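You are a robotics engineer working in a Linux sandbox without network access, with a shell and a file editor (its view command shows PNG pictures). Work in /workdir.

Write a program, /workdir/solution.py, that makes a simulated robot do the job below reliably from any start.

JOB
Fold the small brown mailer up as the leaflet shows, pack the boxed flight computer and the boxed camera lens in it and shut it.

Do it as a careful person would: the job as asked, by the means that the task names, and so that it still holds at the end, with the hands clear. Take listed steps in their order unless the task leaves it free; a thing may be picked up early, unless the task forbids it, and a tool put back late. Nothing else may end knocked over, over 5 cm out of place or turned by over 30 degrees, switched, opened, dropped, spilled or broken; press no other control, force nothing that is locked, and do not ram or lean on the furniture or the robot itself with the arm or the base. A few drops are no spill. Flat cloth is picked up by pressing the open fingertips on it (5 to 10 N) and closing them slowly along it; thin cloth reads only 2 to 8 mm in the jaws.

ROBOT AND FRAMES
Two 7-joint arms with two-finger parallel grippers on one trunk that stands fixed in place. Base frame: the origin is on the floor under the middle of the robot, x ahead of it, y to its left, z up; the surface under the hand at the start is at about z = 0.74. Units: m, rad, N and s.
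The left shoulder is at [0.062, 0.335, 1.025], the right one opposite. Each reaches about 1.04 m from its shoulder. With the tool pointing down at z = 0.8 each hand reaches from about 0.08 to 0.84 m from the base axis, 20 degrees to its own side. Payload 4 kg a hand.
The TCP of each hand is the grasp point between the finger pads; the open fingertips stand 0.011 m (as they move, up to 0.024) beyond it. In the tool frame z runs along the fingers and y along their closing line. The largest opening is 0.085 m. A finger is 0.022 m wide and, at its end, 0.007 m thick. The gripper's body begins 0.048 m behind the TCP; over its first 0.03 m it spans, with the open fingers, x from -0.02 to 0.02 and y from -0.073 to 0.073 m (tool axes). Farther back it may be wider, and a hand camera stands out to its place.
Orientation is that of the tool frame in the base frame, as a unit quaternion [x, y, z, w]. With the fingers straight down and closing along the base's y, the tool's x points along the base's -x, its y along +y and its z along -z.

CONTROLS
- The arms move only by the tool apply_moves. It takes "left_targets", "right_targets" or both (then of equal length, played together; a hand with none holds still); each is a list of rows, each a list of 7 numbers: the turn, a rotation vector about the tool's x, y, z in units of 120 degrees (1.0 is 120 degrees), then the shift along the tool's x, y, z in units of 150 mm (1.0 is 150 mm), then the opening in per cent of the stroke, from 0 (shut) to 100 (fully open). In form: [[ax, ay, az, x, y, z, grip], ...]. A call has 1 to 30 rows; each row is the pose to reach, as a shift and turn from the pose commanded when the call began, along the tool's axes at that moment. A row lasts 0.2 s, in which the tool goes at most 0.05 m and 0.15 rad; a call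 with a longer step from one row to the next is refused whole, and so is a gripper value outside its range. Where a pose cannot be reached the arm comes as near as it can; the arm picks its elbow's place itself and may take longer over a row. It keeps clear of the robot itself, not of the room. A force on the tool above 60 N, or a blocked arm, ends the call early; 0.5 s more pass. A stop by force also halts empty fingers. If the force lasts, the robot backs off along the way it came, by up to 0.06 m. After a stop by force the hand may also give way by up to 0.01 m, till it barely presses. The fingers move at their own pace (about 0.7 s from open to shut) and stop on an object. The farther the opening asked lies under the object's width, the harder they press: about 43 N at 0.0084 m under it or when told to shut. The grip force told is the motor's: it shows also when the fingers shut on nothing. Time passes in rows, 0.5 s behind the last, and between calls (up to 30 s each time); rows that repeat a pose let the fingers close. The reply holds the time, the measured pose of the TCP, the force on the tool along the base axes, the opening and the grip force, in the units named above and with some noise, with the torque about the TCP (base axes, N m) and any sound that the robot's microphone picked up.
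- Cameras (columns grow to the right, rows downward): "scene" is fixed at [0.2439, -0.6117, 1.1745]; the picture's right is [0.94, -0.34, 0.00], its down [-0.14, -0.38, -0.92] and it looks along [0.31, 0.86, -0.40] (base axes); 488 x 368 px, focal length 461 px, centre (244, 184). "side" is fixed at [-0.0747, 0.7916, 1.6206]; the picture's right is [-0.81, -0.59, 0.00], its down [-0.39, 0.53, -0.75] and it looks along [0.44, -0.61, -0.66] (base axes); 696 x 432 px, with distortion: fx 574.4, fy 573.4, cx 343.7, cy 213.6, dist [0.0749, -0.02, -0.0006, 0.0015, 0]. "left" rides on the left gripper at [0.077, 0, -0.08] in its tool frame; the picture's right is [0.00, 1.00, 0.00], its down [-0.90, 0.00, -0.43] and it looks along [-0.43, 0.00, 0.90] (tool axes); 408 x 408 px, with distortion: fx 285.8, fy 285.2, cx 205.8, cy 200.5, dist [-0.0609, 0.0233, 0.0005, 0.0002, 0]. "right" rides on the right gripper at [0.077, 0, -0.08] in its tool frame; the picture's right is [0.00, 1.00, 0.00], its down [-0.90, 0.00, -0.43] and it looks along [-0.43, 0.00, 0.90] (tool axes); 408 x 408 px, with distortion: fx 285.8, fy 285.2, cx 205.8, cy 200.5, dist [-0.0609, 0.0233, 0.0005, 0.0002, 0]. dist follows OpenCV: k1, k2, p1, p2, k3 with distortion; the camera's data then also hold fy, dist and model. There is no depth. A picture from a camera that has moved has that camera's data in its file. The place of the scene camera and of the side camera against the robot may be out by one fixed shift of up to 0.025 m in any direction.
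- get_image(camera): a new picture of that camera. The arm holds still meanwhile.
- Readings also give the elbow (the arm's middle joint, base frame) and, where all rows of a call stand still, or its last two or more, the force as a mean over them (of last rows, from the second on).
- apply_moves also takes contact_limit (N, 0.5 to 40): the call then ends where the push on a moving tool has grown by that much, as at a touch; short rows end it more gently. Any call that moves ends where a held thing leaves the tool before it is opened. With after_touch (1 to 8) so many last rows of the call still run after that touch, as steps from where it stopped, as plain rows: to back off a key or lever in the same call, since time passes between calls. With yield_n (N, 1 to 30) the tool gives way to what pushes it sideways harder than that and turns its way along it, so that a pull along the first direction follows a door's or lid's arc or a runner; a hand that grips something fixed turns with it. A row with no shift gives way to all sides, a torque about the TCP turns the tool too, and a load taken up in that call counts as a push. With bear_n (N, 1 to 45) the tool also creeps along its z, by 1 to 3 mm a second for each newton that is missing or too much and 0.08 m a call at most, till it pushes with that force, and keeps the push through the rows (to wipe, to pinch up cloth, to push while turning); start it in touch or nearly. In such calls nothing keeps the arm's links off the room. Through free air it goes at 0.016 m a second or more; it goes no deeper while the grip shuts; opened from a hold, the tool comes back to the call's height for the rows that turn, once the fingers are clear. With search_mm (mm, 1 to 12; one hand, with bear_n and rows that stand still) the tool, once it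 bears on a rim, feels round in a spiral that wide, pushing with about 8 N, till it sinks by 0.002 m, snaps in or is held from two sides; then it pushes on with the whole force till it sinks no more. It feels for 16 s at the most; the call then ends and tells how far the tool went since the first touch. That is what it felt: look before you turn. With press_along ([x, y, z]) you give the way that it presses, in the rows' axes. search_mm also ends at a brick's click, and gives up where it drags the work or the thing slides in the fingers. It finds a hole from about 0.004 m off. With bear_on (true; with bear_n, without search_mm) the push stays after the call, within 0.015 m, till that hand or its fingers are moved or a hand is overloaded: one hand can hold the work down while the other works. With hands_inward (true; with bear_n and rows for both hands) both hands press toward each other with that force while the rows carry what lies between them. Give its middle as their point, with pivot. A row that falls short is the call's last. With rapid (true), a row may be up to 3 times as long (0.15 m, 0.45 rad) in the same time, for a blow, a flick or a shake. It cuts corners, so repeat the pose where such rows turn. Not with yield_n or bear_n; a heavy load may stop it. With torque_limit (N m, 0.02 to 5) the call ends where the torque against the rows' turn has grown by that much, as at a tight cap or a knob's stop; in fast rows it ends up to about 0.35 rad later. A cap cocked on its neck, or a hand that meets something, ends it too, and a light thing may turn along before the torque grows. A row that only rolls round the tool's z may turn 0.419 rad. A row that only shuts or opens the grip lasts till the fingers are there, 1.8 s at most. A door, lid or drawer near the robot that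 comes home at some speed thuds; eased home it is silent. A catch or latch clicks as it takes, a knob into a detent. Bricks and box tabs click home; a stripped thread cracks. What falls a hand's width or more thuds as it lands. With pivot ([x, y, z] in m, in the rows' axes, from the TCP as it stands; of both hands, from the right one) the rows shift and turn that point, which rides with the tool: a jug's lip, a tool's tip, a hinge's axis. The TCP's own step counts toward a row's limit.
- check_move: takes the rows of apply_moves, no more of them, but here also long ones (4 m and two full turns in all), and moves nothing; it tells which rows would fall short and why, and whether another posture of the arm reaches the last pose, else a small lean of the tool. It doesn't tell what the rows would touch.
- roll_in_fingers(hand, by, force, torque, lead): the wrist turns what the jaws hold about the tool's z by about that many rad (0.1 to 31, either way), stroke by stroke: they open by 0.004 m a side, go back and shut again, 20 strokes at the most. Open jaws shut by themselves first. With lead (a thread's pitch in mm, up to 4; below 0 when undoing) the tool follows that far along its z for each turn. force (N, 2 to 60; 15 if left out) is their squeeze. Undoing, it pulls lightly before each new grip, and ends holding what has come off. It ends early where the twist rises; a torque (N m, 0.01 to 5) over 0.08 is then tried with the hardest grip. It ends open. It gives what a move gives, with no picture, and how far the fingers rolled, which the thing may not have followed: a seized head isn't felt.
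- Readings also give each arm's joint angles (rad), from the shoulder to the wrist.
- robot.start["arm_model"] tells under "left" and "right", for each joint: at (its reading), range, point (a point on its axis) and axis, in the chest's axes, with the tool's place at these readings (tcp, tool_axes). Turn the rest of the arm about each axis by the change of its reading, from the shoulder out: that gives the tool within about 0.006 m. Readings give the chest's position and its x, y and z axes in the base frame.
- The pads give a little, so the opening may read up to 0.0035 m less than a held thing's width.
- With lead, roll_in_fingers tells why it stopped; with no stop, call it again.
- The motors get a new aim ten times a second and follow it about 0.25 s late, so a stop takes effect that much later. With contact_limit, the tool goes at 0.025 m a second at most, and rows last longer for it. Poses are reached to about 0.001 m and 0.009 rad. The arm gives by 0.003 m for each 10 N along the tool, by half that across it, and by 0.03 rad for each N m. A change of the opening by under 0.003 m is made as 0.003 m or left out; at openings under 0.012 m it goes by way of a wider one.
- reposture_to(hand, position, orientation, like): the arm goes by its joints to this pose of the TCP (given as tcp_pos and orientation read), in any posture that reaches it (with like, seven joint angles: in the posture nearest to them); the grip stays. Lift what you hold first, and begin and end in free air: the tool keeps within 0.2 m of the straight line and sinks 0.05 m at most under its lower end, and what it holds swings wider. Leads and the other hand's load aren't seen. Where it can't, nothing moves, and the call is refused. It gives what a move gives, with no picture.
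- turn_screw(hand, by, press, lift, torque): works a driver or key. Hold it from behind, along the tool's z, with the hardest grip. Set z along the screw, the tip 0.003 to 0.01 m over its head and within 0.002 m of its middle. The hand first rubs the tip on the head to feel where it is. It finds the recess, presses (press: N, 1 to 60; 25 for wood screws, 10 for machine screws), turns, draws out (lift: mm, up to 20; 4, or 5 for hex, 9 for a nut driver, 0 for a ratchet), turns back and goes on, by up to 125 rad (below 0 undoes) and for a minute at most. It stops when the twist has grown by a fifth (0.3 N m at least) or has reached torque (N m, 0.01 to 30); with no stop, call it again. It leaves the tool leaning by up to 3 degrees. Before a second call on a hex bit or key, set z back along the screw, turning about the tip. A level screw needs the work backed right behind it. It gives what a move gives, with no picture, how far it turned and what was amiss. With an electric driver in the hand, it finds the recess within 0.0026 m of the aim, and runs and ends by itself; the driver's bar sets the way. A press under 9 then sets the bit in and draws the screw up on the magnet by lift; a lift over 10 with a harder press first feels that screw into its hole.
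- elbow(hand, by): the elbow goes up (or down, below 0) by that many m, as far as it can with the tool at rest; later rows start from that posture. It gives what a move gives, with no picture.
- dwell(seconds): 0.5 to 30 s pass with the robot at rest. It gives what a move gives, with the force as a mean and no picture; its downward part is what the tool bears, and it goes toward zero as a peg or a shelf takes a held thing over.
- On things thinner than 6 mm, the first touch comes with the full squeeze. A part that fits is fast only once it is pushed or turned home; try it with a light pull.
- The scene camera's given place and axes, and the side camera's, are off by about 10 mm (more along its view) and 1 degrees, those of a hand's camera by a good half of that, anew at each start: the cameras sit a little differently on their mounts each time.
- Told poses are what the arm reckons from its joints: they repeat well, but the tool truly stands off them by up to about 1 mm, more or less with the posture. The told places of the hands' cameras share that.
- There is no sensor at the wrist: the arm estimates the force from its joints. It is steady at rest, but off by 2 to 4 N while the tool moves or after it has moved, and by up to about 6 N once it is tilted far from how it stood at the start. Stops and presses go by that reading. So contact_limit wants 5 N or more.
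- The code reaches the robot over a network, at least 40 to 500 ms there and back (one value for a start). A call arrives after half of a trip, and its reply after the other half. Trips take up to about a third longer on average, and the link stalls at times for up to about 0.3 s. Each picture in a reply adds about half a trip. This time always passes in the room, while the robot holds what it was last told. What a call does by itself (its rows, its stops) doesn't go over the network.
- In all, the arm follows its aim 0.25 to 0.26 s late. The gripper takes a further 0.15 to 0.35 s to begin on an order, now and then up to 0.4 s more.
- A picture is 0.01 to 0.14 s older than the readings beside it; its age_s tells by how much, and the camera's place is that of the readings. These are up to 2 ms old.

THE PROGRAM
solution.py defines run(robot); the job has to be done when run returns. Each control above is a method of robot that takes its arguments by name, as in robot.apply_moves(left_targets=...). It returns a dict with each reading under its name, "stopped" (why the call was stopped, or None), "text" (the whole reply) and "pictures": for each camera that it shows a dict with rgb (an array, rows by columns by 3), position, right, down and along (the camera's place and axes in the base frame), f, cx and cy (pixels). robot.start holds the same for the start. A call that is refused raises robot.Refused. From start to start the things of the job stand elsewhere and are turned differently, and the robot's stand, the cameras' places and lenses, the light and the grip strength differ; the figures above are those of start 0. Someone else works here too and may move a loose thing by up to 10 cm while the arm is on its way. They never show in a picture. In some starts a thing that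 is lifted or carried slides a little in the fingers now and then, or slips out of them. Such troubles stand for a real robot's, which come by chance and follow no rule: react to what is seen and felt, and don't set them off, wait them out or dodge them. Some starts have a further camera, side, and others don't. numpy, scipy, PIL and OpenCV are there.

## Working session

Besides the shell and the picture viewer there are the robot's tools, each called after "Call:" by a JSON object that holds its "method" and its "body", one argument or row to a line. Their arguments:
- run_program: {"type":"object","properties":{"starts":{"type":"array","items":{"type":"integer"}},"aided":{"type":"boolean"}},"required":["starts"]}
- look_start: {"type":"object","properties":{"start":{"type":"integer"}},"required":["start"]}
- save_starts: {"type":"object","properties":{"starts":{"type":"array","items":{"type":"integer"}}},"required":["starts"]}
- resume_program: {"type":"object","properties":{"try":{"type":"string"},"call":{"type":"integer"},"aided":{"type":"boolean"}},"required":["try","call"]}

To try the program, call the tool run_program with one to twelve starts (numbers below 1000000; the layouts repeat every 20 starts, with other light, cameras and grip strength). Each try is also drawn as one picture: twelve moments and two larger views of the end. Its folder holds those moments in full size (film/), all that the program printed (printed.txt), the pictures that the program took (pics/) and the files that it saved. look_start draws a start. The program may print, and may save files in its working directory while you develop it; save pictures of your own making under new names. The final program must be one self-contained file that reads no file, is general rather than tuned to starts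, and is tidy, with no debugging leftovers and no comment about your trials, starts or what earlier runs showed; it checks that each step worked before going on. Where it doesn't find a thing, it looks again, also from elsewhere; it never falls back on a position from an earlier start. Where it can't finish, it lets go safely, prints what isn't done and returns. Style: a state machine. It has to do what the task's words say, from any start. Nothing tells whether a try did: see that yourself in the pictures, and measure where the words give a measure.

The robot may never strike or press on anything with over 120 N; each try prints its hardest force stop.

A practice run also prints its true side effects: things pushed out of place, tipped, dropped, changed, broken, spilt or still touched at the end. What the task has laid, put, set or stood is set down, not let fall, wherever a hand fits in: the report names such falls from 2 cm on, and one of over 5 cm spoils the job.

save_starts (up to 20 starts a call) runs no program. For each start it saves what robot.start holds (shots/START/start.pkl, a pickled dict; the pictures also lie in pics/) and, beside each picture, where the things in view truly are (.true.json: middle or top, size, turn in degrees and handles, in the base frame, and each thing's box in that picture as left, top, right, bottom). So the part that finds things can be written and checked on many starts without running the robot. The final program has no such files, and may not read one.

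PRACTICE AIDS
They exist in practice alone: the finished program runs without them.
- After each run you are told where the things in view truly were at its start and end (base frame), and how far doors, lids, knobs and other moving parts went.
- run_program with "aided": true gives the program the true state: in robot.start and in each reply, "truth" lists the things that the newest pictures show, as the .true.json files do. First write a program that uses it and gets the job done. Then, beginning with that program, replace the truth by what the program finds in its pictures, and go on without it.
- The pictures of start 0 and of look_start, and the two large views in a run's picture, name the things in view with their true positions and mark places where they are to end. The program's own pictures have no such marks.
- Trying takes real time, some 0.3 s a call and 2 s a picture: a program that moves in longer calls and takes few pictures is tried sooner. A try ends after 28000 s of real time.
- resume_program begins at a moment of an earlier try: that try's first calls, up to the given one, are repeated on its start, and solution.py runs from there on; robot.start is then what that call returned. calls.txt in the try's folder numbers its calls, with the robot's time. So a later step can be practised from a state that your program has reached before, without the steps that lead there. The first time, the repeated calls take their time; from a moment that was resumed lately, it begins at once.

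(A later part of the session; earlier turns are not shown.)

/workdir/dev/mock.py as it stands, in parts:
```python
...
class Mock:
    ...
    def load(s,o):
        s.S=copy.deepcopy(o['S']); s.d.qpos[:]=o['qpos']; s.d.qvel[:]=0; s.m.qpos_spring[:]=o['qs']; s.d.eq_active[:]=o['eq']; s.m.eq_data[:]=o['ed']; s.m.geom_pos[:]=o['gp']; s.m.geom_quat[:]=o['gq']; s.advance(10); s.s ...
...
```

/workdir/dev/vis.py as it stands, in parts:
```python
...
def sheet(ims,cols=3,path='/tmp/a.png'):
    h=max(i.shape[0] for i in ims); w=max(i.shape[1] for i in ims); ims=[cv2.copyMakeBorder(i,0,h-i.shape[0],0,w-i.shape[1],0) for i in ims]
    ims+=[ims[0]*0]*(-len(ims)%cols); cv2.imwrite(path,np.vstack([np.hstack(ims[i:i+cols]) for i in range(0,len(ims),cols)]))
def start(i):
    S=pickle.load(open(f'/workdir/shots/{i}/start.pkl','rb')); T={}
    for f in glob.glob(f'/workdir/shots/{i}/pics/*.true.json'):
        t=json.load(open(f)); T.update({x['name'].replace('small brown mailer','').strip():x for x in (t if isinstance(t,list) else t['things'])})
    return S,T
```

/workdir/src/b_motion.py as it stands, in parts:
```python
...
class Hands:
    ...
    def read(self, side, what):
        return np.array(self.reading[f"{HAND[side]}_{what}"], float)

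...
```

Call:
{"method": "run_program", "body": {
  "starts": [0,3,4,7,9,12,14,18],
  "aided": true
}}

```text
start 0: the program crashed; ended at 13 s after 7 calls; force stops 0; side effects: none; picture: runs/041_start0/film.png
truly, at the start (base frame, m): small brown mailer middle [0.451, 0.124, 0.741], turned -78.0 degrees; boxed flight computer middle [0.529, 0.378, 0.748], turned 101.0 degrees; small brown mailer inside top [0.455, 0.125, 0.743], turned -78.0 degrees; boxed camera lens middle [0.509, -0.201, 0.748], turned -108.0 degrees; small brown mailer right inner wall middle [0.488, -0.055, 0.741], turned to -0.0 degrees (shut 90.0, open 0.0); small brown mailer right wall top middle [0.481, -0.023, 0.741], turned to -0.0 degrees (shut 90.0, open 0.0); small brown mailer right outer wall middle [0.475, 0.009, 0.741], turned to -0.0 degrees (shut 90.0, open 0.0); small brown mailer right front ear middle [0.395, 0.003, 0.741], turned to -0.0 degrees (shut 90.0, open 0.0); small brown mailer left inner wall middle [0.415, 0.303, 0.741], turned to -0.0 degrees (shut 90.0, open 0.0); small brown mailer left wall top middle [0.421, 0.272, 0.741], turned to -0.0 degrees (shut 90.0, open 0.0); small brown mailer left back ear middle [0.508, 0.245, 0.741], turned to 0.0 degrees (shut 90.0, open 0.0); small brown mailer right back ear middle [0.551, 0.035, 0.741], turned to 0.0 degrees (shut 90.0, open 0.0); small brown mailer left lid wing middle [0.589, 0.253, 0.741], turned to 0.0 degrees (shut 90.0, open 0.0); small brown mailer left outer wall middle [0.428, 0.24, 0.741], turned to -0.0 degrees (shut 90.0, open 0.0); small brown mailer front wall middle [0.372, 0.108, 0.741], turned to 0.0 degrees (shut 90.0, open 0.0); small brown mailer right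 lid wing middle [0.628, 0.06, 0.741], turned to 0.0 degrees (shut 90.0, open 0.0)
truly, at the end (base frame, m): small brown mailer middle [0.451, 0.124, 0.741], turned -78.0 degrees; boxed flight computer middle [0.529, 0.378, 0.748], turned 101.0 degrees; small brown mailer inside top [0.455, 0.125, 0.743], turned -78.0 degrees; boxed camera lens middle [0.509, -0.201, 0.748], turned -108.0 degrees; small brown mailer front wall middle [0.372, 0.108, 0.741], turned to 0.0 degrees (shut 90.0, open 0.0); small brown mailer left front ear middle [0.352, 0.214, 0.741], turned to -0.0 degrees (shut 90.0, open 0.0); small brown mailer right front ear middle [0.395, 0.003, 0.741], turned to -0.0 degrees (shut 90.0, open 0.0); small brown mailer left outer wall middle [0.428, 0.24, 0.741], turned to -0.0 degrees (shut 90.0, open 0.0); small brown mailer right outer wall middle [0.475, 0.009, 0.741], turned to -0.0 degrees (shut 90.0, open 0.0); small brown mailer back wall middle [0.531, 0.141, 0.741], turned to -0.0 degrees (shut 90.0, open 0.0); small brown mailer left wall top middle [0.421, 0.272, 0.741], turned to -0.0 degrees (shut 90.0, open 0.0); small brown mailer right wall top middle [0.481, -0.023, 0.741], turned to -0.0 degrees (shut 90.0, open 0.0); small brown mailer left back ear middle [0.508, 0.245, 0.741], turned to 0.0 degrees (shut 90.0, open 0.0); small brown mailer right back ear middle [0.551, 0.035, 0.741], turned to 0.0 degrees (shut 90.0, open 0.0); small brown mailer left inner wall middle [0.415, 0.303, 0.741], turned to -0.0 degrees (shut 90.0, open 0.0); small brown mailer right inner wall middle [0.488, -0.055, 0.741], turned to -0.0 degrees (shut 90.0, open 0.0)
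truly, parts that move: small brown mailer right inner wall turns from 90 (shut) to 0 (open) degrees: -0 at the start, -0 to -0 on the way, -0 at the end; small brown mailer right wall top turns from 90 (shut) to 0 (open) degrees: -0 at the start, -0 to -0 on the way, -0 at the end; small brown mailer right outer wall turns from 90 (shut) to 0 (open) degrees: -0 at the start, -0 to -0 on the way, -0 at the end; small brown mailer right front ear turns from 90 (shut) to 0 (open) degrees: -0 at the start, -0 to -0 on the way, -0 at the end; small brown mailer left inner wall turns from 90 (shut) to 0 (open) degrees: -0 at the start, -0 to -0 on the way, -0 at the end; small brown mailer left wall top turns from 90 (shut) to 0 (open) degrees: -0 at the start, -0 to -0 on the way, -0 at the end; small brown mailer left back ear turns from 90 (shut) to 0 (open) degrees: 0 at the start, 0 to 0 on the way, 0 at the end; small brown mailer right back ear turns from 90 (shut) to 0 (open) degrees: 0 at the start, 0 to 0 on the way, 0 at the end
Traceback (most recent call last):
  File "solution.py", line 334, in run
    H.move(side,k)
    ~~~~~~^^^^^^^^
  File "solution.py", line 259, in move
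    self.play(side, subdivided(self.key[side], keys, step))
    ~~~~~~~~~^^^^^^^^^^^^^^^^^^^^^^^^^^^^^^^^^^^^^^^^^^^^^^
  File "solution.py", line 263, in play
    self.send(side, rows[first:first + 30])
    ~~~~~~~~~^^^^^^^^^^^^^^^^^^^^^^^^^^^^^^
  File "solution.py", line 255, in send
    raise StepFailed(f"the {HAND[side]} hand was held up")
<run_path>.StepFailed: the left hand was held up

start 3: the program ran to its end; ended at 36 s after 27 calls; force stops 0; side effects: none; picture: runs/041_start3/film.png
truly, at the start (base frame, m): small brown mailer middle [0.37, 0.0, 0.741], turned -106.0 degrees; boxed flight computer middle [0.482, 0.306, 0.748], turned -77.0 degrees; small brown mailer inside top [0.374, -0.001, 0.743], turned -106.0 degrees; boxed camera lens middle [0.393, -0.278, 0.748], turned -105.0 degrees; small brown mailer left inner wall middle [0.421, 0.175, 0.741], turned to -0.0 degrees (shut 90.0, open 0.0); small brown mailer left back ear middle [0.476, 0.08, 0.741], turned to 0.0 degrees (shut 90.0, open 0.0); small brown mailer left wall top middle [0.412, 0.144, 0.741], turned to -0.0 degrees (shut 90.0, open 0.0); small brown mailer left lid wing middle [0.552, 0.049, 0.741], turned to 0.0 degrees (shut 90.0, open 0.0); small brown mailer left outer wall middle [0.403, 0.113, 0.741], turned to -0.0 degrees (shut 90.0, open 0.0); small brown mailer left front ear middle [0.324, 0.125, 0.741], turned to -0.0 degrees (shut 90.0, open 0.0); small brown mailer back wall middle [0.448, -0.023, 0.741], turned to -0.0 degrees (shut 90.0, open 0.0); small brown mailer lid middle [0.524, -0.045, 0.741], turned to -0.0 degrees (shut 90.0, open 0.0); small brown mailer right back ear middle [0.416, -0.126, 0.741], turned to 0.0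 degrees (shut 90.0, open 0.0); mailer leaflet middle [0.795, 0.05, 0.873], turned -90.0 degrees; small brown mailer right lid wing middle [0.497, -0.14, 0.741], turned to 0.0 degrees (shut 90.0, open 0.0); small brown mailer tuck flap middle [0.597, -0.067, 0.741], turned to -0.0 degrees (shut 90.0, open 0.0)
truly, at the end (base frame, m): small brown mailer middle [0.37, 0.0, 0.741], turned -106.0 degrees; boxed flight computer middle [0.482, 0.306, 0.748], turned -77.0 degrees; small brown mailer inside top [0.374, -0.001, 0.743], turned -106.0 degrees; boxed camera lens middle [0.393, -0.278, 0.748], turned -105.0 degrees; small brown mailer left inner wall middle [0.421, 0.175, 0.741], turned to -0.0 degrees (shut 90.0, open 0.0); small brown mailer left wall top middle [0.412, 0.144, 0.741], turned to -0.0 degrees (shut 90.0, open 0.0); small brown mailer right inner wall middle [0.319, -0.176, 0.741], turned to -0.0 degrees (shut 90.0, open 0.0); small brown mailer right lid wing middle [0.497, -0.14, 0.741], turned to 0.0 degrees (shut 90.0, open 0.0); small brown mailer right back ear middle [0.416, -0.126, 0.741], turned to 0.0 degrees (shut 90.0, open 0.0); small brown mailer right wall top middle [0.328, -0.145, 0.741], turned to -0.0 degrees (shut 90.0, open 0.0); small brown mailer left outer wall middle [0.403, 0.113, 0.741], turned to -0.0 degrees (shut 90.0, open 0.0); small brown mailer left front ear middle [0.324, 0.125, 0.741], turned to -0.0 degrees (shut 90.0, open 0.0); small brown mailer right outer wall middle [0.337, -0.114, 0.741], turned to -0.0 degrees (shut 90.0, open 0.0); small brown mailer left back ear middle [0.476, 0.08, 0.741], turned to 0.0 degrees (shut 90.0, open 0.0); small brown mailer lid middle [0.524, -0.045, 0.741], turned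 to -0.0 degrees (shut 90.0, open 0.0); small brown mailer right front ear middle [0.263, -0.081, 0.741], turned to -0.0 degrees (shut 90.0, open 0.0)
truly, parts that move: small brown mailer left inner wall turns from 90 (shut) to 0 (open) degrees: -0 at the start, -0 to -0 on the way, -0 at the end; small brown mailer left back ear turns from 90 (shut) to 0 (open) degrees: 0 at the start, 0 to 0 on the way, 0 at the end; small brown mailer left wall top turns from 90 (shut) to 0 (open) degrees: -0 at the start, -0 to -0 on the way, -0 at the end; small brown mailer left lid wing turns from 90 (shut) to 0 (open) degrees: 0 at the start, 0 to 0 on the way, 0 at the end; small brown mailer left outer wall turns from 90 (shut) to 0 (open) degrees: -0 at the start, -0 to -0 on the way, -0 at the end; small brown mailer left front ear turns from 90 (shut) to 0 (open) degrees: -0 at the start, -0 to -0 on the way, -0 at the end; small brown mailer back wall turns from 90 (shut) to 0 (open) degrees: -0 at the start, -0 to -0 on the way, -0 at the end; small brown mailer lid turns from 90 (shut) to 0 (open) degrees: -0 at the start, -0 to -0 on the way, -0 at the end
35.9

start 4: the program crashed; ended at 33 s after 19 calls; force stops 0; side effects: none; picture: runs/041_start4/film.png
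truly, at the start (base frame, m): small brown mailer middle [0.469, -0.171, 0.741], turned -65.0 degrees; boxed flight computer middle [0.512, 0.182, 0.748], turned 27.0 degrees; small brown mailer inside top [0.473, -0.169, 0.743], turned -65.0 degrees; boxed camera lens middle [0.523, -0.445, 0.748], turned 163.0 degrees; small brown mailer right inner wall middle [0.548, -0.336, 0.741], turned to -0.0 degrees (shut 90.0, open 0.0); small brown mailer left inner wall middle [0.391, -0.006, 0.741], turned to -0.0 degrees (shut 90.0, open 0.0); small brown mailer left wall top middle [0.405, -0.034, 0.741], turned to -0.0 degrees (shut 90.0, open 0.0); small brown mailer right wall top middle [0.534, -0.307, 0.741], turned to -0.0 degrees (shut 90.0, open 0.0); small brown mailer left outer wall middle [0.419, -0.064, 0.741], turned to -0.0 degrees (shut 90.0, open 0.0); small brown mailer right outer wall middle [0.52, -0.277, 0.741], turned to -0.0 degrees (shut 90.0, open 0.0); small brown mailer right front ear middle [0.444, -0.302, 0.741], turned to -0.0 degrees (shut 90.0, open 0.0); small brown mailer left front ear middle [0.351, -0.108, 0.741], turned to -0.0 degrees (shut 90.0, open 0.0); small brown mailer left back ear middle [0.495, -0.04, 0.741], turned to 0.0 degrees (shut 90.0, open 0.0); small brown mailer right back ear middle [0.587, -0.234, 0.741], turned to 0.0 degrees (shut 90.0, open 0.0); small brown mailer left lid wing middle [0.572, -0.013, 0.741], turned to 0.0 degrees (shut 90.0, open 0.0); small brown mailer front wall middle [0.396, -0.205, 0.741], turned to 0.0 degrees (shut 90.0, open 0.0)
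truly, at the end (base frame, m): small brown mailer middle [0.469, -0.171, 0.741], turned -65.0 degrees; boxed flight computer middle [0.512, 0.182, 0.748], turned 27.0 degrees; small brown mailer inside top [0.473, -0.169, 0.743], turned -65.0 degrees; boxed camera lens middle [0.523, -0.445, 0.748], turned 163.0 degrees; small brown mailer left front ear middle [0.351, -0.108, 0.741], turned to -0.0 degrees (shut 90.0, open 0.0); small brown mailer left outer wall middle [0.419, -0.064, 0.741], turned to -0.0 degrees (shut 90.0, open 0.0); small brown mailer left wall top middle [0.405, -0.034, 0.741], turned to -0.0 degrees (shut 90.0, open 0.0); small brown mailer front wall middle [0.396, -0.205, 0.741], turned to 0.0 degrees (shut 90.0, open 0.0); small brown mailer left inner wall middle [0.391, -0.006, 0.741], turned to -0.0 degrees (shut 90.0, open 0.0); small brown mailer left back ear middle [0.495, -0.04, 0.741], turned to 0.0 degrees (shut 90.0, open 0.0); small brown mailer back wall middle [0.543, -0.136, 0.741], turned to -0.0 degrees (shut 90.0, open 0.0); small brown mailer right front ear middle [0.444, -0.302, 0.741], turned to -0.0 degrees (shut 90.0, open 0.0); small brown mailer left lid wing middle [0.572, -0.013, 0.741], turned to 0.0 degrees (shut 90.0, open 0.0); small brown mailer right outer wall middle [0.52, -0.277, 0.741], turned to -0.0 degrees (shut 90.0, open 0.0); small brown mailer lid middle [0.614, -0.102, 0.741], turned to -0.0 degrees (shut 90.0, open 0.0); small brown mailer right back ear middle [0.587, -0.234, 0.741], turned to 0.0 degrees (shut 90.0, open 0.0)
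truly, parts that move: small brown mailer right inner wall turns from 90 (shut) to 0 (open) degrees: -0 at the start, -0 to -0 on the way, -0 at the end; small brown mailer left inner wall turns from 90 (shut) to 0 (open) degrees: -0 at the start, -0 to -0 on the way, -0 at the end; small brown mailer left wall top turns from 90 (shut) to 0 (open) degrees: -0 at the start, -0 to -0 on the way, -0 at the end; small brown mailer right wall top turns from 90 (shut) to 0 (open) degrees: -0 at the start, -0 to -0 on the way, -0 at the end; small brown mailer left outer wall turns from 90 (shut) to 0 (open) degrees: -0 at the start, -0 to -0 on the way, -0 at the end; small brown mailer right outer wall turns from 90 (shut) to 0 (open) degrees: -0 at the start, -0 to -0 on the way, -0 at the end; small brown mailer right front ear turns from 90 (shut) to 0 (open) degrees: -0 at the start, -0 to -0 on the way, -0 at the end; small brown mailer left front ear turns from 90 (shut) to 0 (open) degrees: -0 at the start, -0 to -0 on the way, -0 at the end
Traceback (most recent call last):
  File "solution.py", line 334, in run
    H.move(side,k)
    ~~~~~~^^^^^^^^
  File "solution.py", line 259, in move
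    self.play(side, subdivided(self.key[side], keys, step))
    ~~~~~~~~~^^^^^^^^^^^^^^^^^^^^^^^^^^^^^^^^^^^^^^^^^^^^^^
  File "solution.py", line 263, in play
    self.send(side, rows[first:first + 30])
    ~~~~~~~~~^^^^^^^^^^^^^^^^^^^^^^^^^^^^^^
  File "solution.py", line 255, in send
    raise StepFailed(f"the {HAND[side]} hand was held up")
<run_path>.StepFailed: the right hand was held up

start 7: the program ran to its end; ended at 42 s after 27 calls; force stops 0; side effects: none; picture: runs/041_start7/film.png
truly, at the start (base frame, m): small brown mailer middle [0.37, 0.044, 0.741], turned -91.0 degrees; boxed flight computer middle [0.373, 0.339, 0.748], turned 91.0 degrees; small brown mailer inside top [0.374, 0.044, 0.743], turned -91.0 degrees; boxed camera lens middle [0.363, -0.263, 0.748], turned -74.0 degrees; small brown mailer right lid wing middle [0.528, -0.058, 0.741], turned to 0.0 degrees (shut 90.0, open 0.0); small brown mailer right back ear middle [0.447, -0.065, 0.741], turned to 0.0 degrees (shut 90.0, open 0.0); small brown mailer right inner wall middle [0.366, -0.139, 0.741], turned to -0.0 degrees (shut 90.0, open 0.0); small brown mailer right wall top middle [0.366, -0.107, 0.741], turned to -0.0 degrees (shut 90.0, open 0.0); small brown mailer right outer wall middle [0.367, -0.074, 0.741], turned to -0.0 degrees (shut 90.0, open 0.0); small brown mailer lid middle [0.53, 0.04, 0.741], turned to -0.0 degrees (shut 90.0, open 0.0); small brown mailer left inner wall middle [0.374, 0.227, 0.741], turned to -0.0 degrees (shut 90.0, open 0.0); small brown mailer back wall middle [0.451, 0.042, 0.741], turned to -0.0 degrees (shut 90.0, open 0.0); small brown mailer tuck flap middle [0.606, 0.038, 0.741], turned to -0.0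 degrees (shut 90.0, open 0.0); small brown mailer left wall top middle [0.374, 0.195, 0.741], turned to -0.0 degrees (shut 90.0, open 0.0); small brown mailer left back ear middle [0.452, 0.149, 0.741], turned to 0.0 degrees (shut 90.0, open 0.0); small brown mailer left outer wall middle [0.373, 0.162, 0.741], turned to -0.0 degrees (shut 90.0, open 0.0)
truly, at the end (base frame, m): small brown mailer middle [0.37, 0.044, 0.741], turned -91.0 degrees; boxed flight computer middle [0.373, 0.339, 0.748], turned 91.0 degrees; small brown mailer inside top [0.374, 0.044, 0.743], turned -91.0 degrees; boxed camera lens middle [0.363, -0.263, 0.748], turned -74.0 degrees; small brown mailer left inner wall middle [0.374, 0.227, 0.741], turned to -0.0 degrees (shut 90.0, open 0.0); small brown mailer left wall top middle [0.374, 0.195, 0.741], turned to -0.0 degrees (shut 90.0, open 0.0); small brown mailer left outer wall middle [0.373, 0.162, 0.741], turned to -0.0 degrees (shut 90.0, open 0.0); small brown mailer left back ear middle [0.452, 0.149, 0.741], turned to 0.0 degrees (shut 90.0, open 0.0); small brown mailer right inner wall middle [0.366, -0.139, 0.741], turned to -0.0 degrees (shut 90.0, open 0.0); small brown mailer left lid wing middle [0.533, 0.138, 0.741], turned to 0.0 degrees (shut 90.0, open 0.0); small brown mailer left front ear middle [0.293, 0.153, 0.741], turned to -0.0 degrees (shut 90.0, open 0.0); small brown mailer right wall top middle [0.366, -0.107, 0.741], turned to -0.0 degrees (shut 90.0, open 0.0); small brown mailer right outer wall middle [0.367, -0.074, 0.741], turned to -0.0 degrees (shut 90.0, open 0.0); small brown mailer right back ear middle [0.447, -0.065, 0.741], turned to 0.0 degrees (shut 90.0, open 0.0); small brown mailer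 back wall middle [0.451, 0.042, 0.741], turned to -0.0 degrees (shut 90.0, open 0.0); small brown mailer right lid wing middle [0.528, -0.058, 0.741], turned to 0.0 degrees (shut 90.0, open 0.0)
truly, parts that move: small brown mailer right lid wing turns from 90 (shut) to 0 (open) degrees: 0 at the start, 0 to 0 on the way, 0 at the end; small brown mailer right back ear turns from 90 (shut) to 0 (open) degrees: 0 at the start, 0 to 0 on the way, 0 at the end; small brown mailer right inner wall turns from 90 (shut) to 0 (open) degrees: -0 at the start, -0 to -0 on the way, -0 at the end; small brown mailer right wall top turns from 90 (shut) to 0 (open) degrees: -0 at the start, -0 to -0 on the way, -0 at the end; small brown mailer right outer wall turns from 90 (shut) to 0 (open) degrees: -0 at the start, -0 to -0 on the way, -0 at the end; small brown mailer lid turns from 90 (shut) to 0 (open) degrees: -0 at the start, -0 to -0 on the way, -0 at the end; small brown mailer left inner wall turns from 90 (shut) to 0 (open) degrees: -0 at the start, -0 to -0 on the way, -0 at the end; small brown mailer back wall turns from 90 (shut) to 0 (open) degrees: -0 at the start, -0 to -0 on the way, -0 at the end
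40.7

start 9: the program ran to its end; ended at 44 s after 27 calls; force stops 0; side effects: none; picture: runs/041_start9/film.png
truly, at the start (base frame, m): small brown mailer middle [0.439, -0.08, 0.741], turned 22.0 degrees; boxed flight computer middle [0.465, 0.26, 0.748], turned 2.0 degrees; small brown mailer inside top [0.437, -0.076, 0.743], turned 22.0 degrees; boxed camera lens middle [0.397, -0.323, 0.748], turned -8.0 degrees; small brown mailer right lid wing middle [0.471, 0.106, 0.741], turned to 0.0 degrees (shut 90.0, open 0.0); small brown mailer tuck flap middle [0.352, 0.14, 0.741], turned to -0.0 degrees (shut 90.0, open 0.0); small brown mailer lid middle [0.38, 0.069, 0.741], turned to -0.0 degrees (shut 90.0, open 0.0); small brown mailer right back ear middle [0.509, 0.034, 0.741], turned to 0.0 degrees (shut 90.0, open 0.0); small brown mailer back wall middle [0.409, -0.004, 0.741], turned to -0.0 degrees (shut 90.0, open 0.0); small brown mailer left front ear middle [0.368, -0.194, 0.741], turned to -0.0 degrees (shut 90.0, open 0.0); small brown mailer left lid wing middle [0.288, 0.033, 0.741], turned to 0.0 degrees (shut 90.0, open 0.0); small brown mailer front wall middle [0.469, -0.155, 0.741], turned to 0.0 degrees (shut 90.0, open 0.0); small brown mailer right outer wall middle [0.549, -0.037, 0.741], turned to -0.0 degrees (shut 90.0, open 0.0); small brown mailer right wall top middle [0.579, -0.024, 0.741], turned to -0.0 degrees (shut 90.0, open 0.0); small brown mailer left back ear middle [0.31, -0.046, 0.741], turned to 0.0 degrees (shut 90.0, open 0.0); small brown mailer left outer wall middle [0.329, -0.123, 0.741], turned to -0.0 degrees (shut 90.0, open 0.0)
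truly, at the end (base frame, m): small brown mailer middle [0.439, -0.08, 0.741], turned 22.0 degrees; boxed flight computer middle [0.465, 0.26, 0.748], turned 2.0 degrees; small brown mailer inside top [0.437, -0.076, 0.743], turned 22.0 degrees; boxed camera lens middle [0.397, -0.323, 0.748], turned -8.0 degrees; small brown mailer left front ear middle [0.368, -0.194, 0.741], turned to -0.0 degrees (shut 90.0, open 0.0); small brown mailer front wall middle [0.469, -0.155, 0.741], turned to 0.0 degrees (shut 90.0, open 0.0); small brown mailer tuck flap middle [0.352, 0.14, 0.741], turned to -0.0 degrees (shut 90.0, open 0.0); small brown mailer right lid wing middle [0.471, 0.106, 0.741], turned to 0.0 degrees (shut 90.0, open 0.0); small brown mailer left outer wall middle [0.329, -0.123, 0.741], turned to -0.0 degrees (shut 90.0, open 0.0); small brown mailer left wall top middle [0.299, -0.136, 0.741], turned to -0.0 degrees (shut 90.0, open 0.0); small brown mailer left inner wall middle [0.269, -0.147, 0.741], turned to -0.0 degrees (shut 90.0, open 0.0); small brown mailer right front ear middle [0.568, -0.114, 0.741], turned to -0.0 degrees (shut 90.0, open 0.0); small brown mailer lid middle [0.38, 0.069, 0.741], turned to -0.0 degrees (shut 90.0, open 0.0); small brown mailer right back ear middle [0.509, 0.034, 0.741], turned to 0.0 degrees (shut 90.0, open 0.0); small brown mailer left back ear middle [0.31, -0.046, 0.741], turned to 0.0 degrees (shut 90.0, open 0.0); small brown mailer right outer wall middle [0.549, -0.037, 0.741], turned to -0.0 degrees (shut 90.0, open 0.0)
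truly, parts that move: small brown mailer right lid wing turns from 90 (shut) to 0 (open) degrees: 0 at the start, 0 to 0 on the way, 0 at the end; small brown mailer tuck flap turns from 90 (shut) to 0 (open) degrees: -0 at the start, -0 to -0 on the way, -0 at the end; small brown mailer lid turns from 90 (shut) to 0 (open) degrees: -0 at the start, -0 to -0 on the way, -0 at the end; small brown mailer right back ear turns from 90 (shut) to 0 (open) degrees: 0 at the start, 0 to 0 on the way, 0 at the end; small brown mailer back wall turns from 90 (shut) to 0 (open) degrees: -0 at the start, -0 to -0 on the way, -0 at the end; small brown mailer left front ear turns from 90 (shut) to 0 (open) degrees: -0 at the start, -0 to -0 on the way, -0 at the end; small brown mailer left lid wing turns from 90 (shut) to 0 (open) degrees: 0 at the start, 0 to 0 on the way, 0 at the end; small brown mailer front wall turns from 90 (shut) to 0 (open) degrees: 0 at the start, 0 to 0 on the way, 0 at the end
43.1

start 12: the program ran to its end; ended at 37 s after 27 calls; force stops 0; side effects: none; picture: runs/041_start12/film.png
truly, at the start (base frame, m): small brown mailer middle [0.435, -0.102, 0.741], turned -69.0 degrees; boxed flight computer middle [0.388, 0.336, 0.748], turned -19.0 degrees; small brown mailer inside top [0.439, -0.1, 0.743], turned -69.0 degrees; boxed camera lens middle [0.399, -0.338, 0.748], turned 54.0 degrees; small brown mailer right inner wall middle [0.502, -0.272, 0.741], turned to -0.0 degrees (shut 90.0, open 0.0); small brown mailer right wall top middle [0.49, -0.242, 0.741], turned to -0.0 degrees (shut 90.0, open 0.0); small brown mailer left lid wing middle [0.549, 0.048, 0.741], turned to 0.0 degrees (shut 90.0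, open 0.0); small brown mailer right outer wall middle [0.478, -0.212, 0.741], turned to -0.0 degrees (shut 90.0, open 0.0); small brown mailer left back ear middle [0.47, 0.027, 0.741], turned to 0.0 degrees (shut 90.0, open 0.0); small brown mailer right back ear middle [0.549, -0.173, 0.741], turned to 0.0 degrees (shut 90.0, open 0.0); small brown mailer right front ear middle [0.4, -0.231, 0.741], turned to -0.0 degrees (shut 90.0, open 0.0); small brown mailer lid middle [0.585, -0.043, 0.741], turned to -0.0 degrees (shut 90.0, open 0.0); small brown mailer tuck flap middle [0.655, -0.016, 0.741], turned to -0.0 degrees (shut 90.0, open 0.0); small brown mailer left wall top middle [0.38, 0.039, 0.741], turned to -0.0 degrees (shut 90.0, open 0.0); small brown mailer back wall middle [0.511, -0.072, 0.741], turned to -0.0 degrees (shut 90.0, open 0.0); small brown mailer left outer wall middle [0.392, 0.008, 0.741], turned to -0.0 degrees (shut 90.0, open 0.0)
truly, at the end (base frame, m): small brown mailer middle [0.435, -0.102, 0.741], turned -69.0 degrees; boxed flight computer middle [0.388, 0.336, 0.748], turned -19.0 degrees; small brown mailer inside top [0.439, -0.1, 0.743], turned -69.0 degrees; boxed camera lens middle [0.399, -0.338, 0.748], turned 54.0 degrees; small brown mailer right inner wall middle [0.502, -0.272, 0.741], turned to -0.0 degrees (shut 90.0, open 0.0); small brown mailer right front ear middle [0.4, -0.231, 0.741], turned to -0.0 degrees (shut 90.0, open 0.0); small brown mailer right wall top middle [0.49, -0.242, 0.741], turned to -0.0 degrees (shut 90.0, open 0.0); small brown mailer right outer wall middle [0.478, -0.212, 0.741], turned to -0.0 degrees (shut 90.0, open 0.0); small brown mailer right back ear middle [0.549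, -0.173, 0.741], turned to 0.0 degrees (shut 90.0, open 0.0); small brown mailer front wall middle [0.36, -0.131, 0.741], turned to 0.0 degrees (shut 90.0, open 0.0); small brown mailer left inner wall middle [0.369, 0.068, 0.741], turned to -0.0 degrees (shut 90.0, open 0.0); small brown mailer back wall middle [0.511, -0.072, 0.741], turned to -0.0 degrees (shut 90.0, open 0.0); small brown mailer right lid wing middle [0.621, -0.135, 0.741], turned to 0.0 degrees (shut 90.0, open 0.0); small brown mailer left wall top middle [0.38, 0.039, 0.741], turned to -0.0 degrees (shut 90.0, open 0.0); small brown mailer left back ear middle [0.47, 0.027, 0.741], turned to 0.0 degrees (shut 90.0, open 0.0); small brown mailer left lid wing middle [0.549, 0.048, 0.741], turned to 0.0 degrees (shut 90.0, open 0.0)
truly, parts that move: small brown mailer right inner wall turns from 90 (shut) to 0 (open) degrees: -0 at the start, -0 to -0 on the way, -0 at the end; small brown mailer right wall top turns from 90 (shut) to 0 (open) degrees: -0 at the start, -0 to -0 on the way, -0 at the end; small brown mailer left lid wing turns from 90 (shut) to 0 (open) degrees: 0 at the start, 0 to 0 on the way, 0 at the end; small brown mailer right outer wall turns from 90 (shut) to 0 (open) degrees: -0 at the start, -0 to -0 on the way, -0 at the end; small brown mailer left back ear turns from 90 (shut) to 0 (open) degrees: 0 at the start, 0 to 0 on the way, 0 at the end; small brown mailer right back ear turns from 90 (shut) to 0 (open) degrees: 0 at the start, 0 to 0 on the way, 0 at the end; small brown mailer right front ear turns from 90 (shut) to 0 (open) degrees: -0 at the start, -0 to -0 on the way, -0 at the end; small brown mailer lid turns from 90 (shut) to 0 (open) degrees: -0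 at the start, -0 to -0 on the way, -0 at the end
36.7

start 14: the program ran to its end; ended at 50 s after 27 calls; force stops 0; side effects: none; picture: runs/041_start14/film.png
truly, at the start (base frame, m): small brown mailer middle [0.499, -0.055, 0.741], turned -30.0 degrees; boxed flight computer middle [0.493, 0.305, 0.748], turned -129.0 degrees; small brown mailer inside top [0.501, -0.051, 0.743], turned -30.0 degrees; boxed camera lens middle [0.526, -0.313, 0.748], turned -154.0 degrees; small brown mailer right front ear middle [0.551, -0.178, 0.741], turned to -0.0 degrees (shut 90.0, open 0.0); small brown mailer left lid wing middle [0.495, 0.134, 0.741], turned to 0.0 degrees (shut 90.0, open 0.0); small brown mailer front wall middle [0.458, -0.124, 0.741], turned to 0.0 degrees (shut 90.0, open 0.0); small brown mailer left back ear middle [0.446, 0.068, 0.741], turned to 0.0 degrees (shut 90.0, open 0.0); small brown mailer left wall top middle [0.369, 0.021, 0.741], turned to -0.0 degrees (shut 90.0, open 0.0); small brown mailer right outer wall middle [0.601, -0.114, 0.741], turned to -0.0 degrees (shut 90.0, open 0.0); small brown mailer left inner wall middle [0.341, 0.038, 0.741], turned to -0.0 degrees (shut 90.0, open 0.0); small brown mailer left outer wall middle [0.397, 0.005, 0.741], turned to -0.0 degrees (shut 90.0, open 0.0); small brown mailer right wall top middle [0.629, -0.131, 0.741], turned to -0.0 degrees (shut 90.0, open 0.0); small brown mailer lid middle [0.58, 0.084, 0.741], turned to -0.0 degrees (shut 90.0, open 0.0); small brown mailer back wall middle [0.54, 0.015, 0.741], turned to -0.0 degrees (shut 90.0, open 0.0); small brown mailer right inner wall middle [0.657, -0.147, 0.741], turned to -0.0 degrees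 (shut 90.0, open 0.0)
truly, at the end (base frame, m): small brown mailer middle [0.499, -0.055, 0.741], turned -30.0 degrees; boxed flight computer middle [0.493, 0.305, 0.748], turned -129.0 degrees; small brown mailer inside top [0.501, -0.051, 0.743], turned -30.0 degrees; boxed camera lens middle [0.526, -0.313, 0.748], turned -154.0 degrees; small brown mailer right front ear middle [0.551, -0.178, 0.741], turned to -0.0 degrees (shut 90.0, open 0.0); small brown mailer left lid wing middle [0.495, 0.134, 0.741], turned to 0.0 degrees (shut 90.0, open 0.0); small brown mailer front wall middle [0.458, -0.124, 0.741], turned to 0.0 degrees (shut 90.0, open 0.0); small brown mailer left back ear middle [0.446, 0.068, 0.741], turned to 0.0 degrees (shut 90.0, open 0.0); small brown mailer tuck flap middle [0.618, 0.149, 0.741], turned to -0.0 degrees (shut 90.0, open 0.0); small brown mailer left front ear middle [0.366, -0.069, 0.741], turned to -0.0 degrees (shut 90.0, open 0.0); small brown mailer right outer wall middle [0.601, -0.114, 0.741], turned to -0.0 degrees (shut 90.0, open 0.0); small brown mailer right wall top middle [0.629, -0.131, 0.741], turned to -0.0 degrees (shut 90.0, open 0.0); small brown mailer lid middle [0.58, 0.084, 0.741], turned to -0.0 degrees (shut 90.0, open 0.0); small brown mailer right inner wall middle [0.657, -0.147, 0.741], turned to -0.0 degrees (shut 90.0, open 0.0); small brown mailer left inner wall middle [0.341, 0.038, 0.741], turned to -0.0 degrees (shut 90.0, open 0.0); small brown mailer left wall top middle [0.369, 0.021, 0.741], turned to -0.0 degrees (shut 90.0, open 0.0)
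truly, parts that move: small brown mailer right front ear turns from 90 (shut) to 0 (open) degrees: -0 at the start, -0 to -0 on the way, -0 at the end; small brown mailer left lid wing turns from 90 (shut) to 0 (open) degrees: 0 at the start, 0 to 0 on the way, 0 at the end; small brown mailer front wall turns from 90 (shut) to 0 (open) degrees: 0 at the start, 0 to 0 on the way, 0 at the end; small brown mailer left back ear turns from 90 (shut) to 0 (open) degrees: 0 at the start, 0 to 0 on the way, 0 at the end; small brown mailer left wall top turns from 90 (shut) to 0 (open) degrees: -0 at the start, -0 to -0 on the way, -0 at the end; small brown mailer right outer wall turns from 90 (shut) to 0 (open) degrees: -0 at the start, -0 to -0 on the way, -0 at the end; small brown mailer left inner wall turns from 90 (shut) to 0 (open) degrees: -0 at the start, -0 to -0 on the way, -0 at the end; small brown mailer left outer wall turns from 90 (shut) to 0 (open) degrees: -0 at the start, -0 to -0 on the way, -0 at the end
48.3

start 18: the program ran to its end; ended at 44 s after 27 calls; force stops 0; side effects: none; picture: runs/041_start18/film.png
truly, at the start (base frame, m): small brown mailer middle [0.412, 0.05, 0.741], turned 22.0 degrees; boxed flight computer middle [0.397, 0.386, 0.748], turned 67.0 degrees; small brown mailer inside top [0.411, 0.053, 0.743], turned 22.0 degrees; boxed camera lens middle [0.469, -0.253, 0.748], turned -60.0 degrees; small brown mailer front wall middle [0.442, -0.025, 0.741], turned to 0.0 degrees (shut 90.0, open 0.0); small brown mailer right front ear middle [0.541, 0.015, 0.741], turned to -0.0 degrees (shut 90.0, open 0.0); small brown mailer left front ear middle [0.342, -0.064, 0.741], turned to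 -0.0 degrees (shut 90.0, open 0.0); small brown mailer right lid wing middle [0.444, 0.235, 0.741], turned to 0.0 degrees (shut 90.0, open 0.0); small brown mailer right back ear middle [0.483, 0.163, 0.741], turned to 0.0 degrees (shut 90.0, open 0.0); small brown mailer right outer wall middle [0.522, 0.093, 0.741], turned to -0.0 degrees (shut 90.0, open 0.0); small brown mailer lid middle [0.353, 0.199, 0.741], turned to -0.0 degrees (shut 90.0, open 0.0); small brown mailer tuck flap middle [0.325, 0.269, 0.741], turned to -0.0 degrees (shut 90.0, open 0.0); small brown mailer right wall top middle [0.552, 0.105, 0.741], turned to -0.0 degrees (shut 90.0, open 0.0); small brown mailer back wall middle [0.382, 0.125, 0.741], turned to -0.0 degrees (shut 90.0, open 0.0); small brown mailer left outer wall middle [0.302, 0.006, 0.741], turned to -0.0 degrees (shut 90.0, open 0.0); small brown mailer right inner wall middle [0.582, 0.117, 0.741], turned to -0.0 degrees (shut 90.0, open 0.0)
truly, at the end (base frame, m): small brown mailer middle [0.412, 0.05, 0.741], turned 22.0 degrees; boxed flight computer middle [0.397, 0.386, 0.748], turned 67.0 degrees; small brown mailer inside top [0.411, 0.053, 0.743], turned 22.0 degrees; boxed camera lens middle [0.469, -0.253, 0.748], turned -60.0 degrees; small brown mailer right lid wing middle [0.444, 0.235, 0.741], turned to 0.0 degrees (shut 90.0, open 0.0); small brown mailer tuck flap middle [0.325, 0.269, 0.741], turned to -0.0 degrees (shut 90.0, open 0.0); small brown mailer lid middle [0.353, 0.199, 0.741], turned to -0.0 degrees (shut 90.0, open 0.0); small brown mailer right back ear middle [0.483, 0.163, 0.741], turned to 0.0 degrees (shut 90.0, open 0.0); small brown mailer back wall middle [0.382, 0.125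, 0.741], turned to -0.0 degrees (shut 90.0, open 0.0); small brown mailer left lid wing middle [0.261, 0.162, 0.741], turned to 0.0 degrees (shut 90.0, open 0.0); small brown mailer right outer wall middle [0.522, 0.093, 0.741], turned to -0.0 degrees (shut 90.0, open 0.0); small brown mailer right wall top middle [0.552, 0.105, 0.741], turned to -0.0 degrees (shut 90.0, open 0.0); small brown mailer right inner wall middle [0.582, 0.117, 0.741], turned to -0.0 degrees (shut 90.0, open 0.0); small brown mailer left front ear middle [0.342, -0.064, 0.741], turned to -0.0 degrees (shut 90.0, open 0.0); small brown mailer left back ear middle [0.283, 0.084, 0.741], turned to 0.0 degrees (shut 90.0, open 0.0); small brown mailer front wall middle [0.442, -0.025, 0.741], turned to 0.0 degrees (shut 90.0, open 0.0)
truly, parts that move: small brown mailer front wall turns from 90 (shut) to 0 (open) degrees: 0 at the start, 0 to 0 on the way, 0 at the end; small brown mailer right front ear turns from 90 (shut) to 0 (open) degrees: -0 at the start, -0 to -0 on the way, -0 at the end; small brown mailer left front ear turns from 90 (shut) to 0 (open) degrees: -0 at the start, -0 to -0 on the way, -0 at the end; small brown mailer right lid wing turns from 90 (shut) to 0 (open) degrees: 0 at the start, 0 to 0 on the way, 0 at the end; small brown mailer right back ear turns from 90 (shut) to 0 (open) degrees: 0 at the start, 0 to 0 on the way, 0 at the end; small brown mailer right outer wall turns from 90 (shut) to 0 (open) degrees: -0 at the start, -0 to -0 on the way, -0 at the end; small brown mailer lid turns from 90 (shut) to 0 (open) degrees: -0 at the start, -0 to -0 on the way, -0 at the end; small brown mailer tuck flap turns from 90 (shut) to 0 (open) degrees: -0 at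 the start, -0 to -0 on the way, -0 at the end
43.3
```

```bash
cd /workdir; ls runs | tail -10
```

```text
039_start6
040_start6
041_start0
041_start12
041_start14
041_start18
041_start3
041_start4
041_start7
041_start9
```

```bash
cd /workdir/runs; ls 041_start0 041_start3; tail -3 041_start0/calls.txt | cut -c1-600; tail -3 041_start4/calls.txt | cut -c1-600; cat > /tmp/s3.py <<'E'
exec(open('/workdir/dev/vis.py').read())
for i in (0,4,14):
    S,T=start(i); print(S['left_joint angles'],S['right_joint angles'])
D=pickle.load(open('/workdir/runs/041_start12/views.pkl','rb'))
sheet([np.ascontiguousarray(np.uint8(p['rgb'])[...,::-1]) for c,t,p,tr in D[3:15]],4)
E
python3 /tmp/s3.py
```

```text
041_start0:
calls.txt
film
film.png
pics
printed.txt
solution.py

041_start3:
calls.txt
film
film.png
pics
printed.txt
solution.py
views.pkl
5 9.3 s apply_moves
6 9.6 s get_image
7 12.4 s apply_moves
17 29.4 s apply_moves
18 29.7 s get_image
19 32.5 s apply_moves
[0.461, 0.435, 0.979, 1.37, -0.358, 1.522, -2.651] [0.361, 0.391, -0.319, 1.276, 0.12, 1.494, 2.475]
[0.677, 0.335, -0.129, 1.492, 0.044, 1.318, 2.33] [0.501, 0.536, 1.061, 1.436, -0.468, 1.436, -2.581]
[-0.016, 0.321, -0.639, 1.494, 0.192, 1.389, 2.508] [-0.569, 0.62, -1.321, 1.485, 0.599, 1.496, 2.396]
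```

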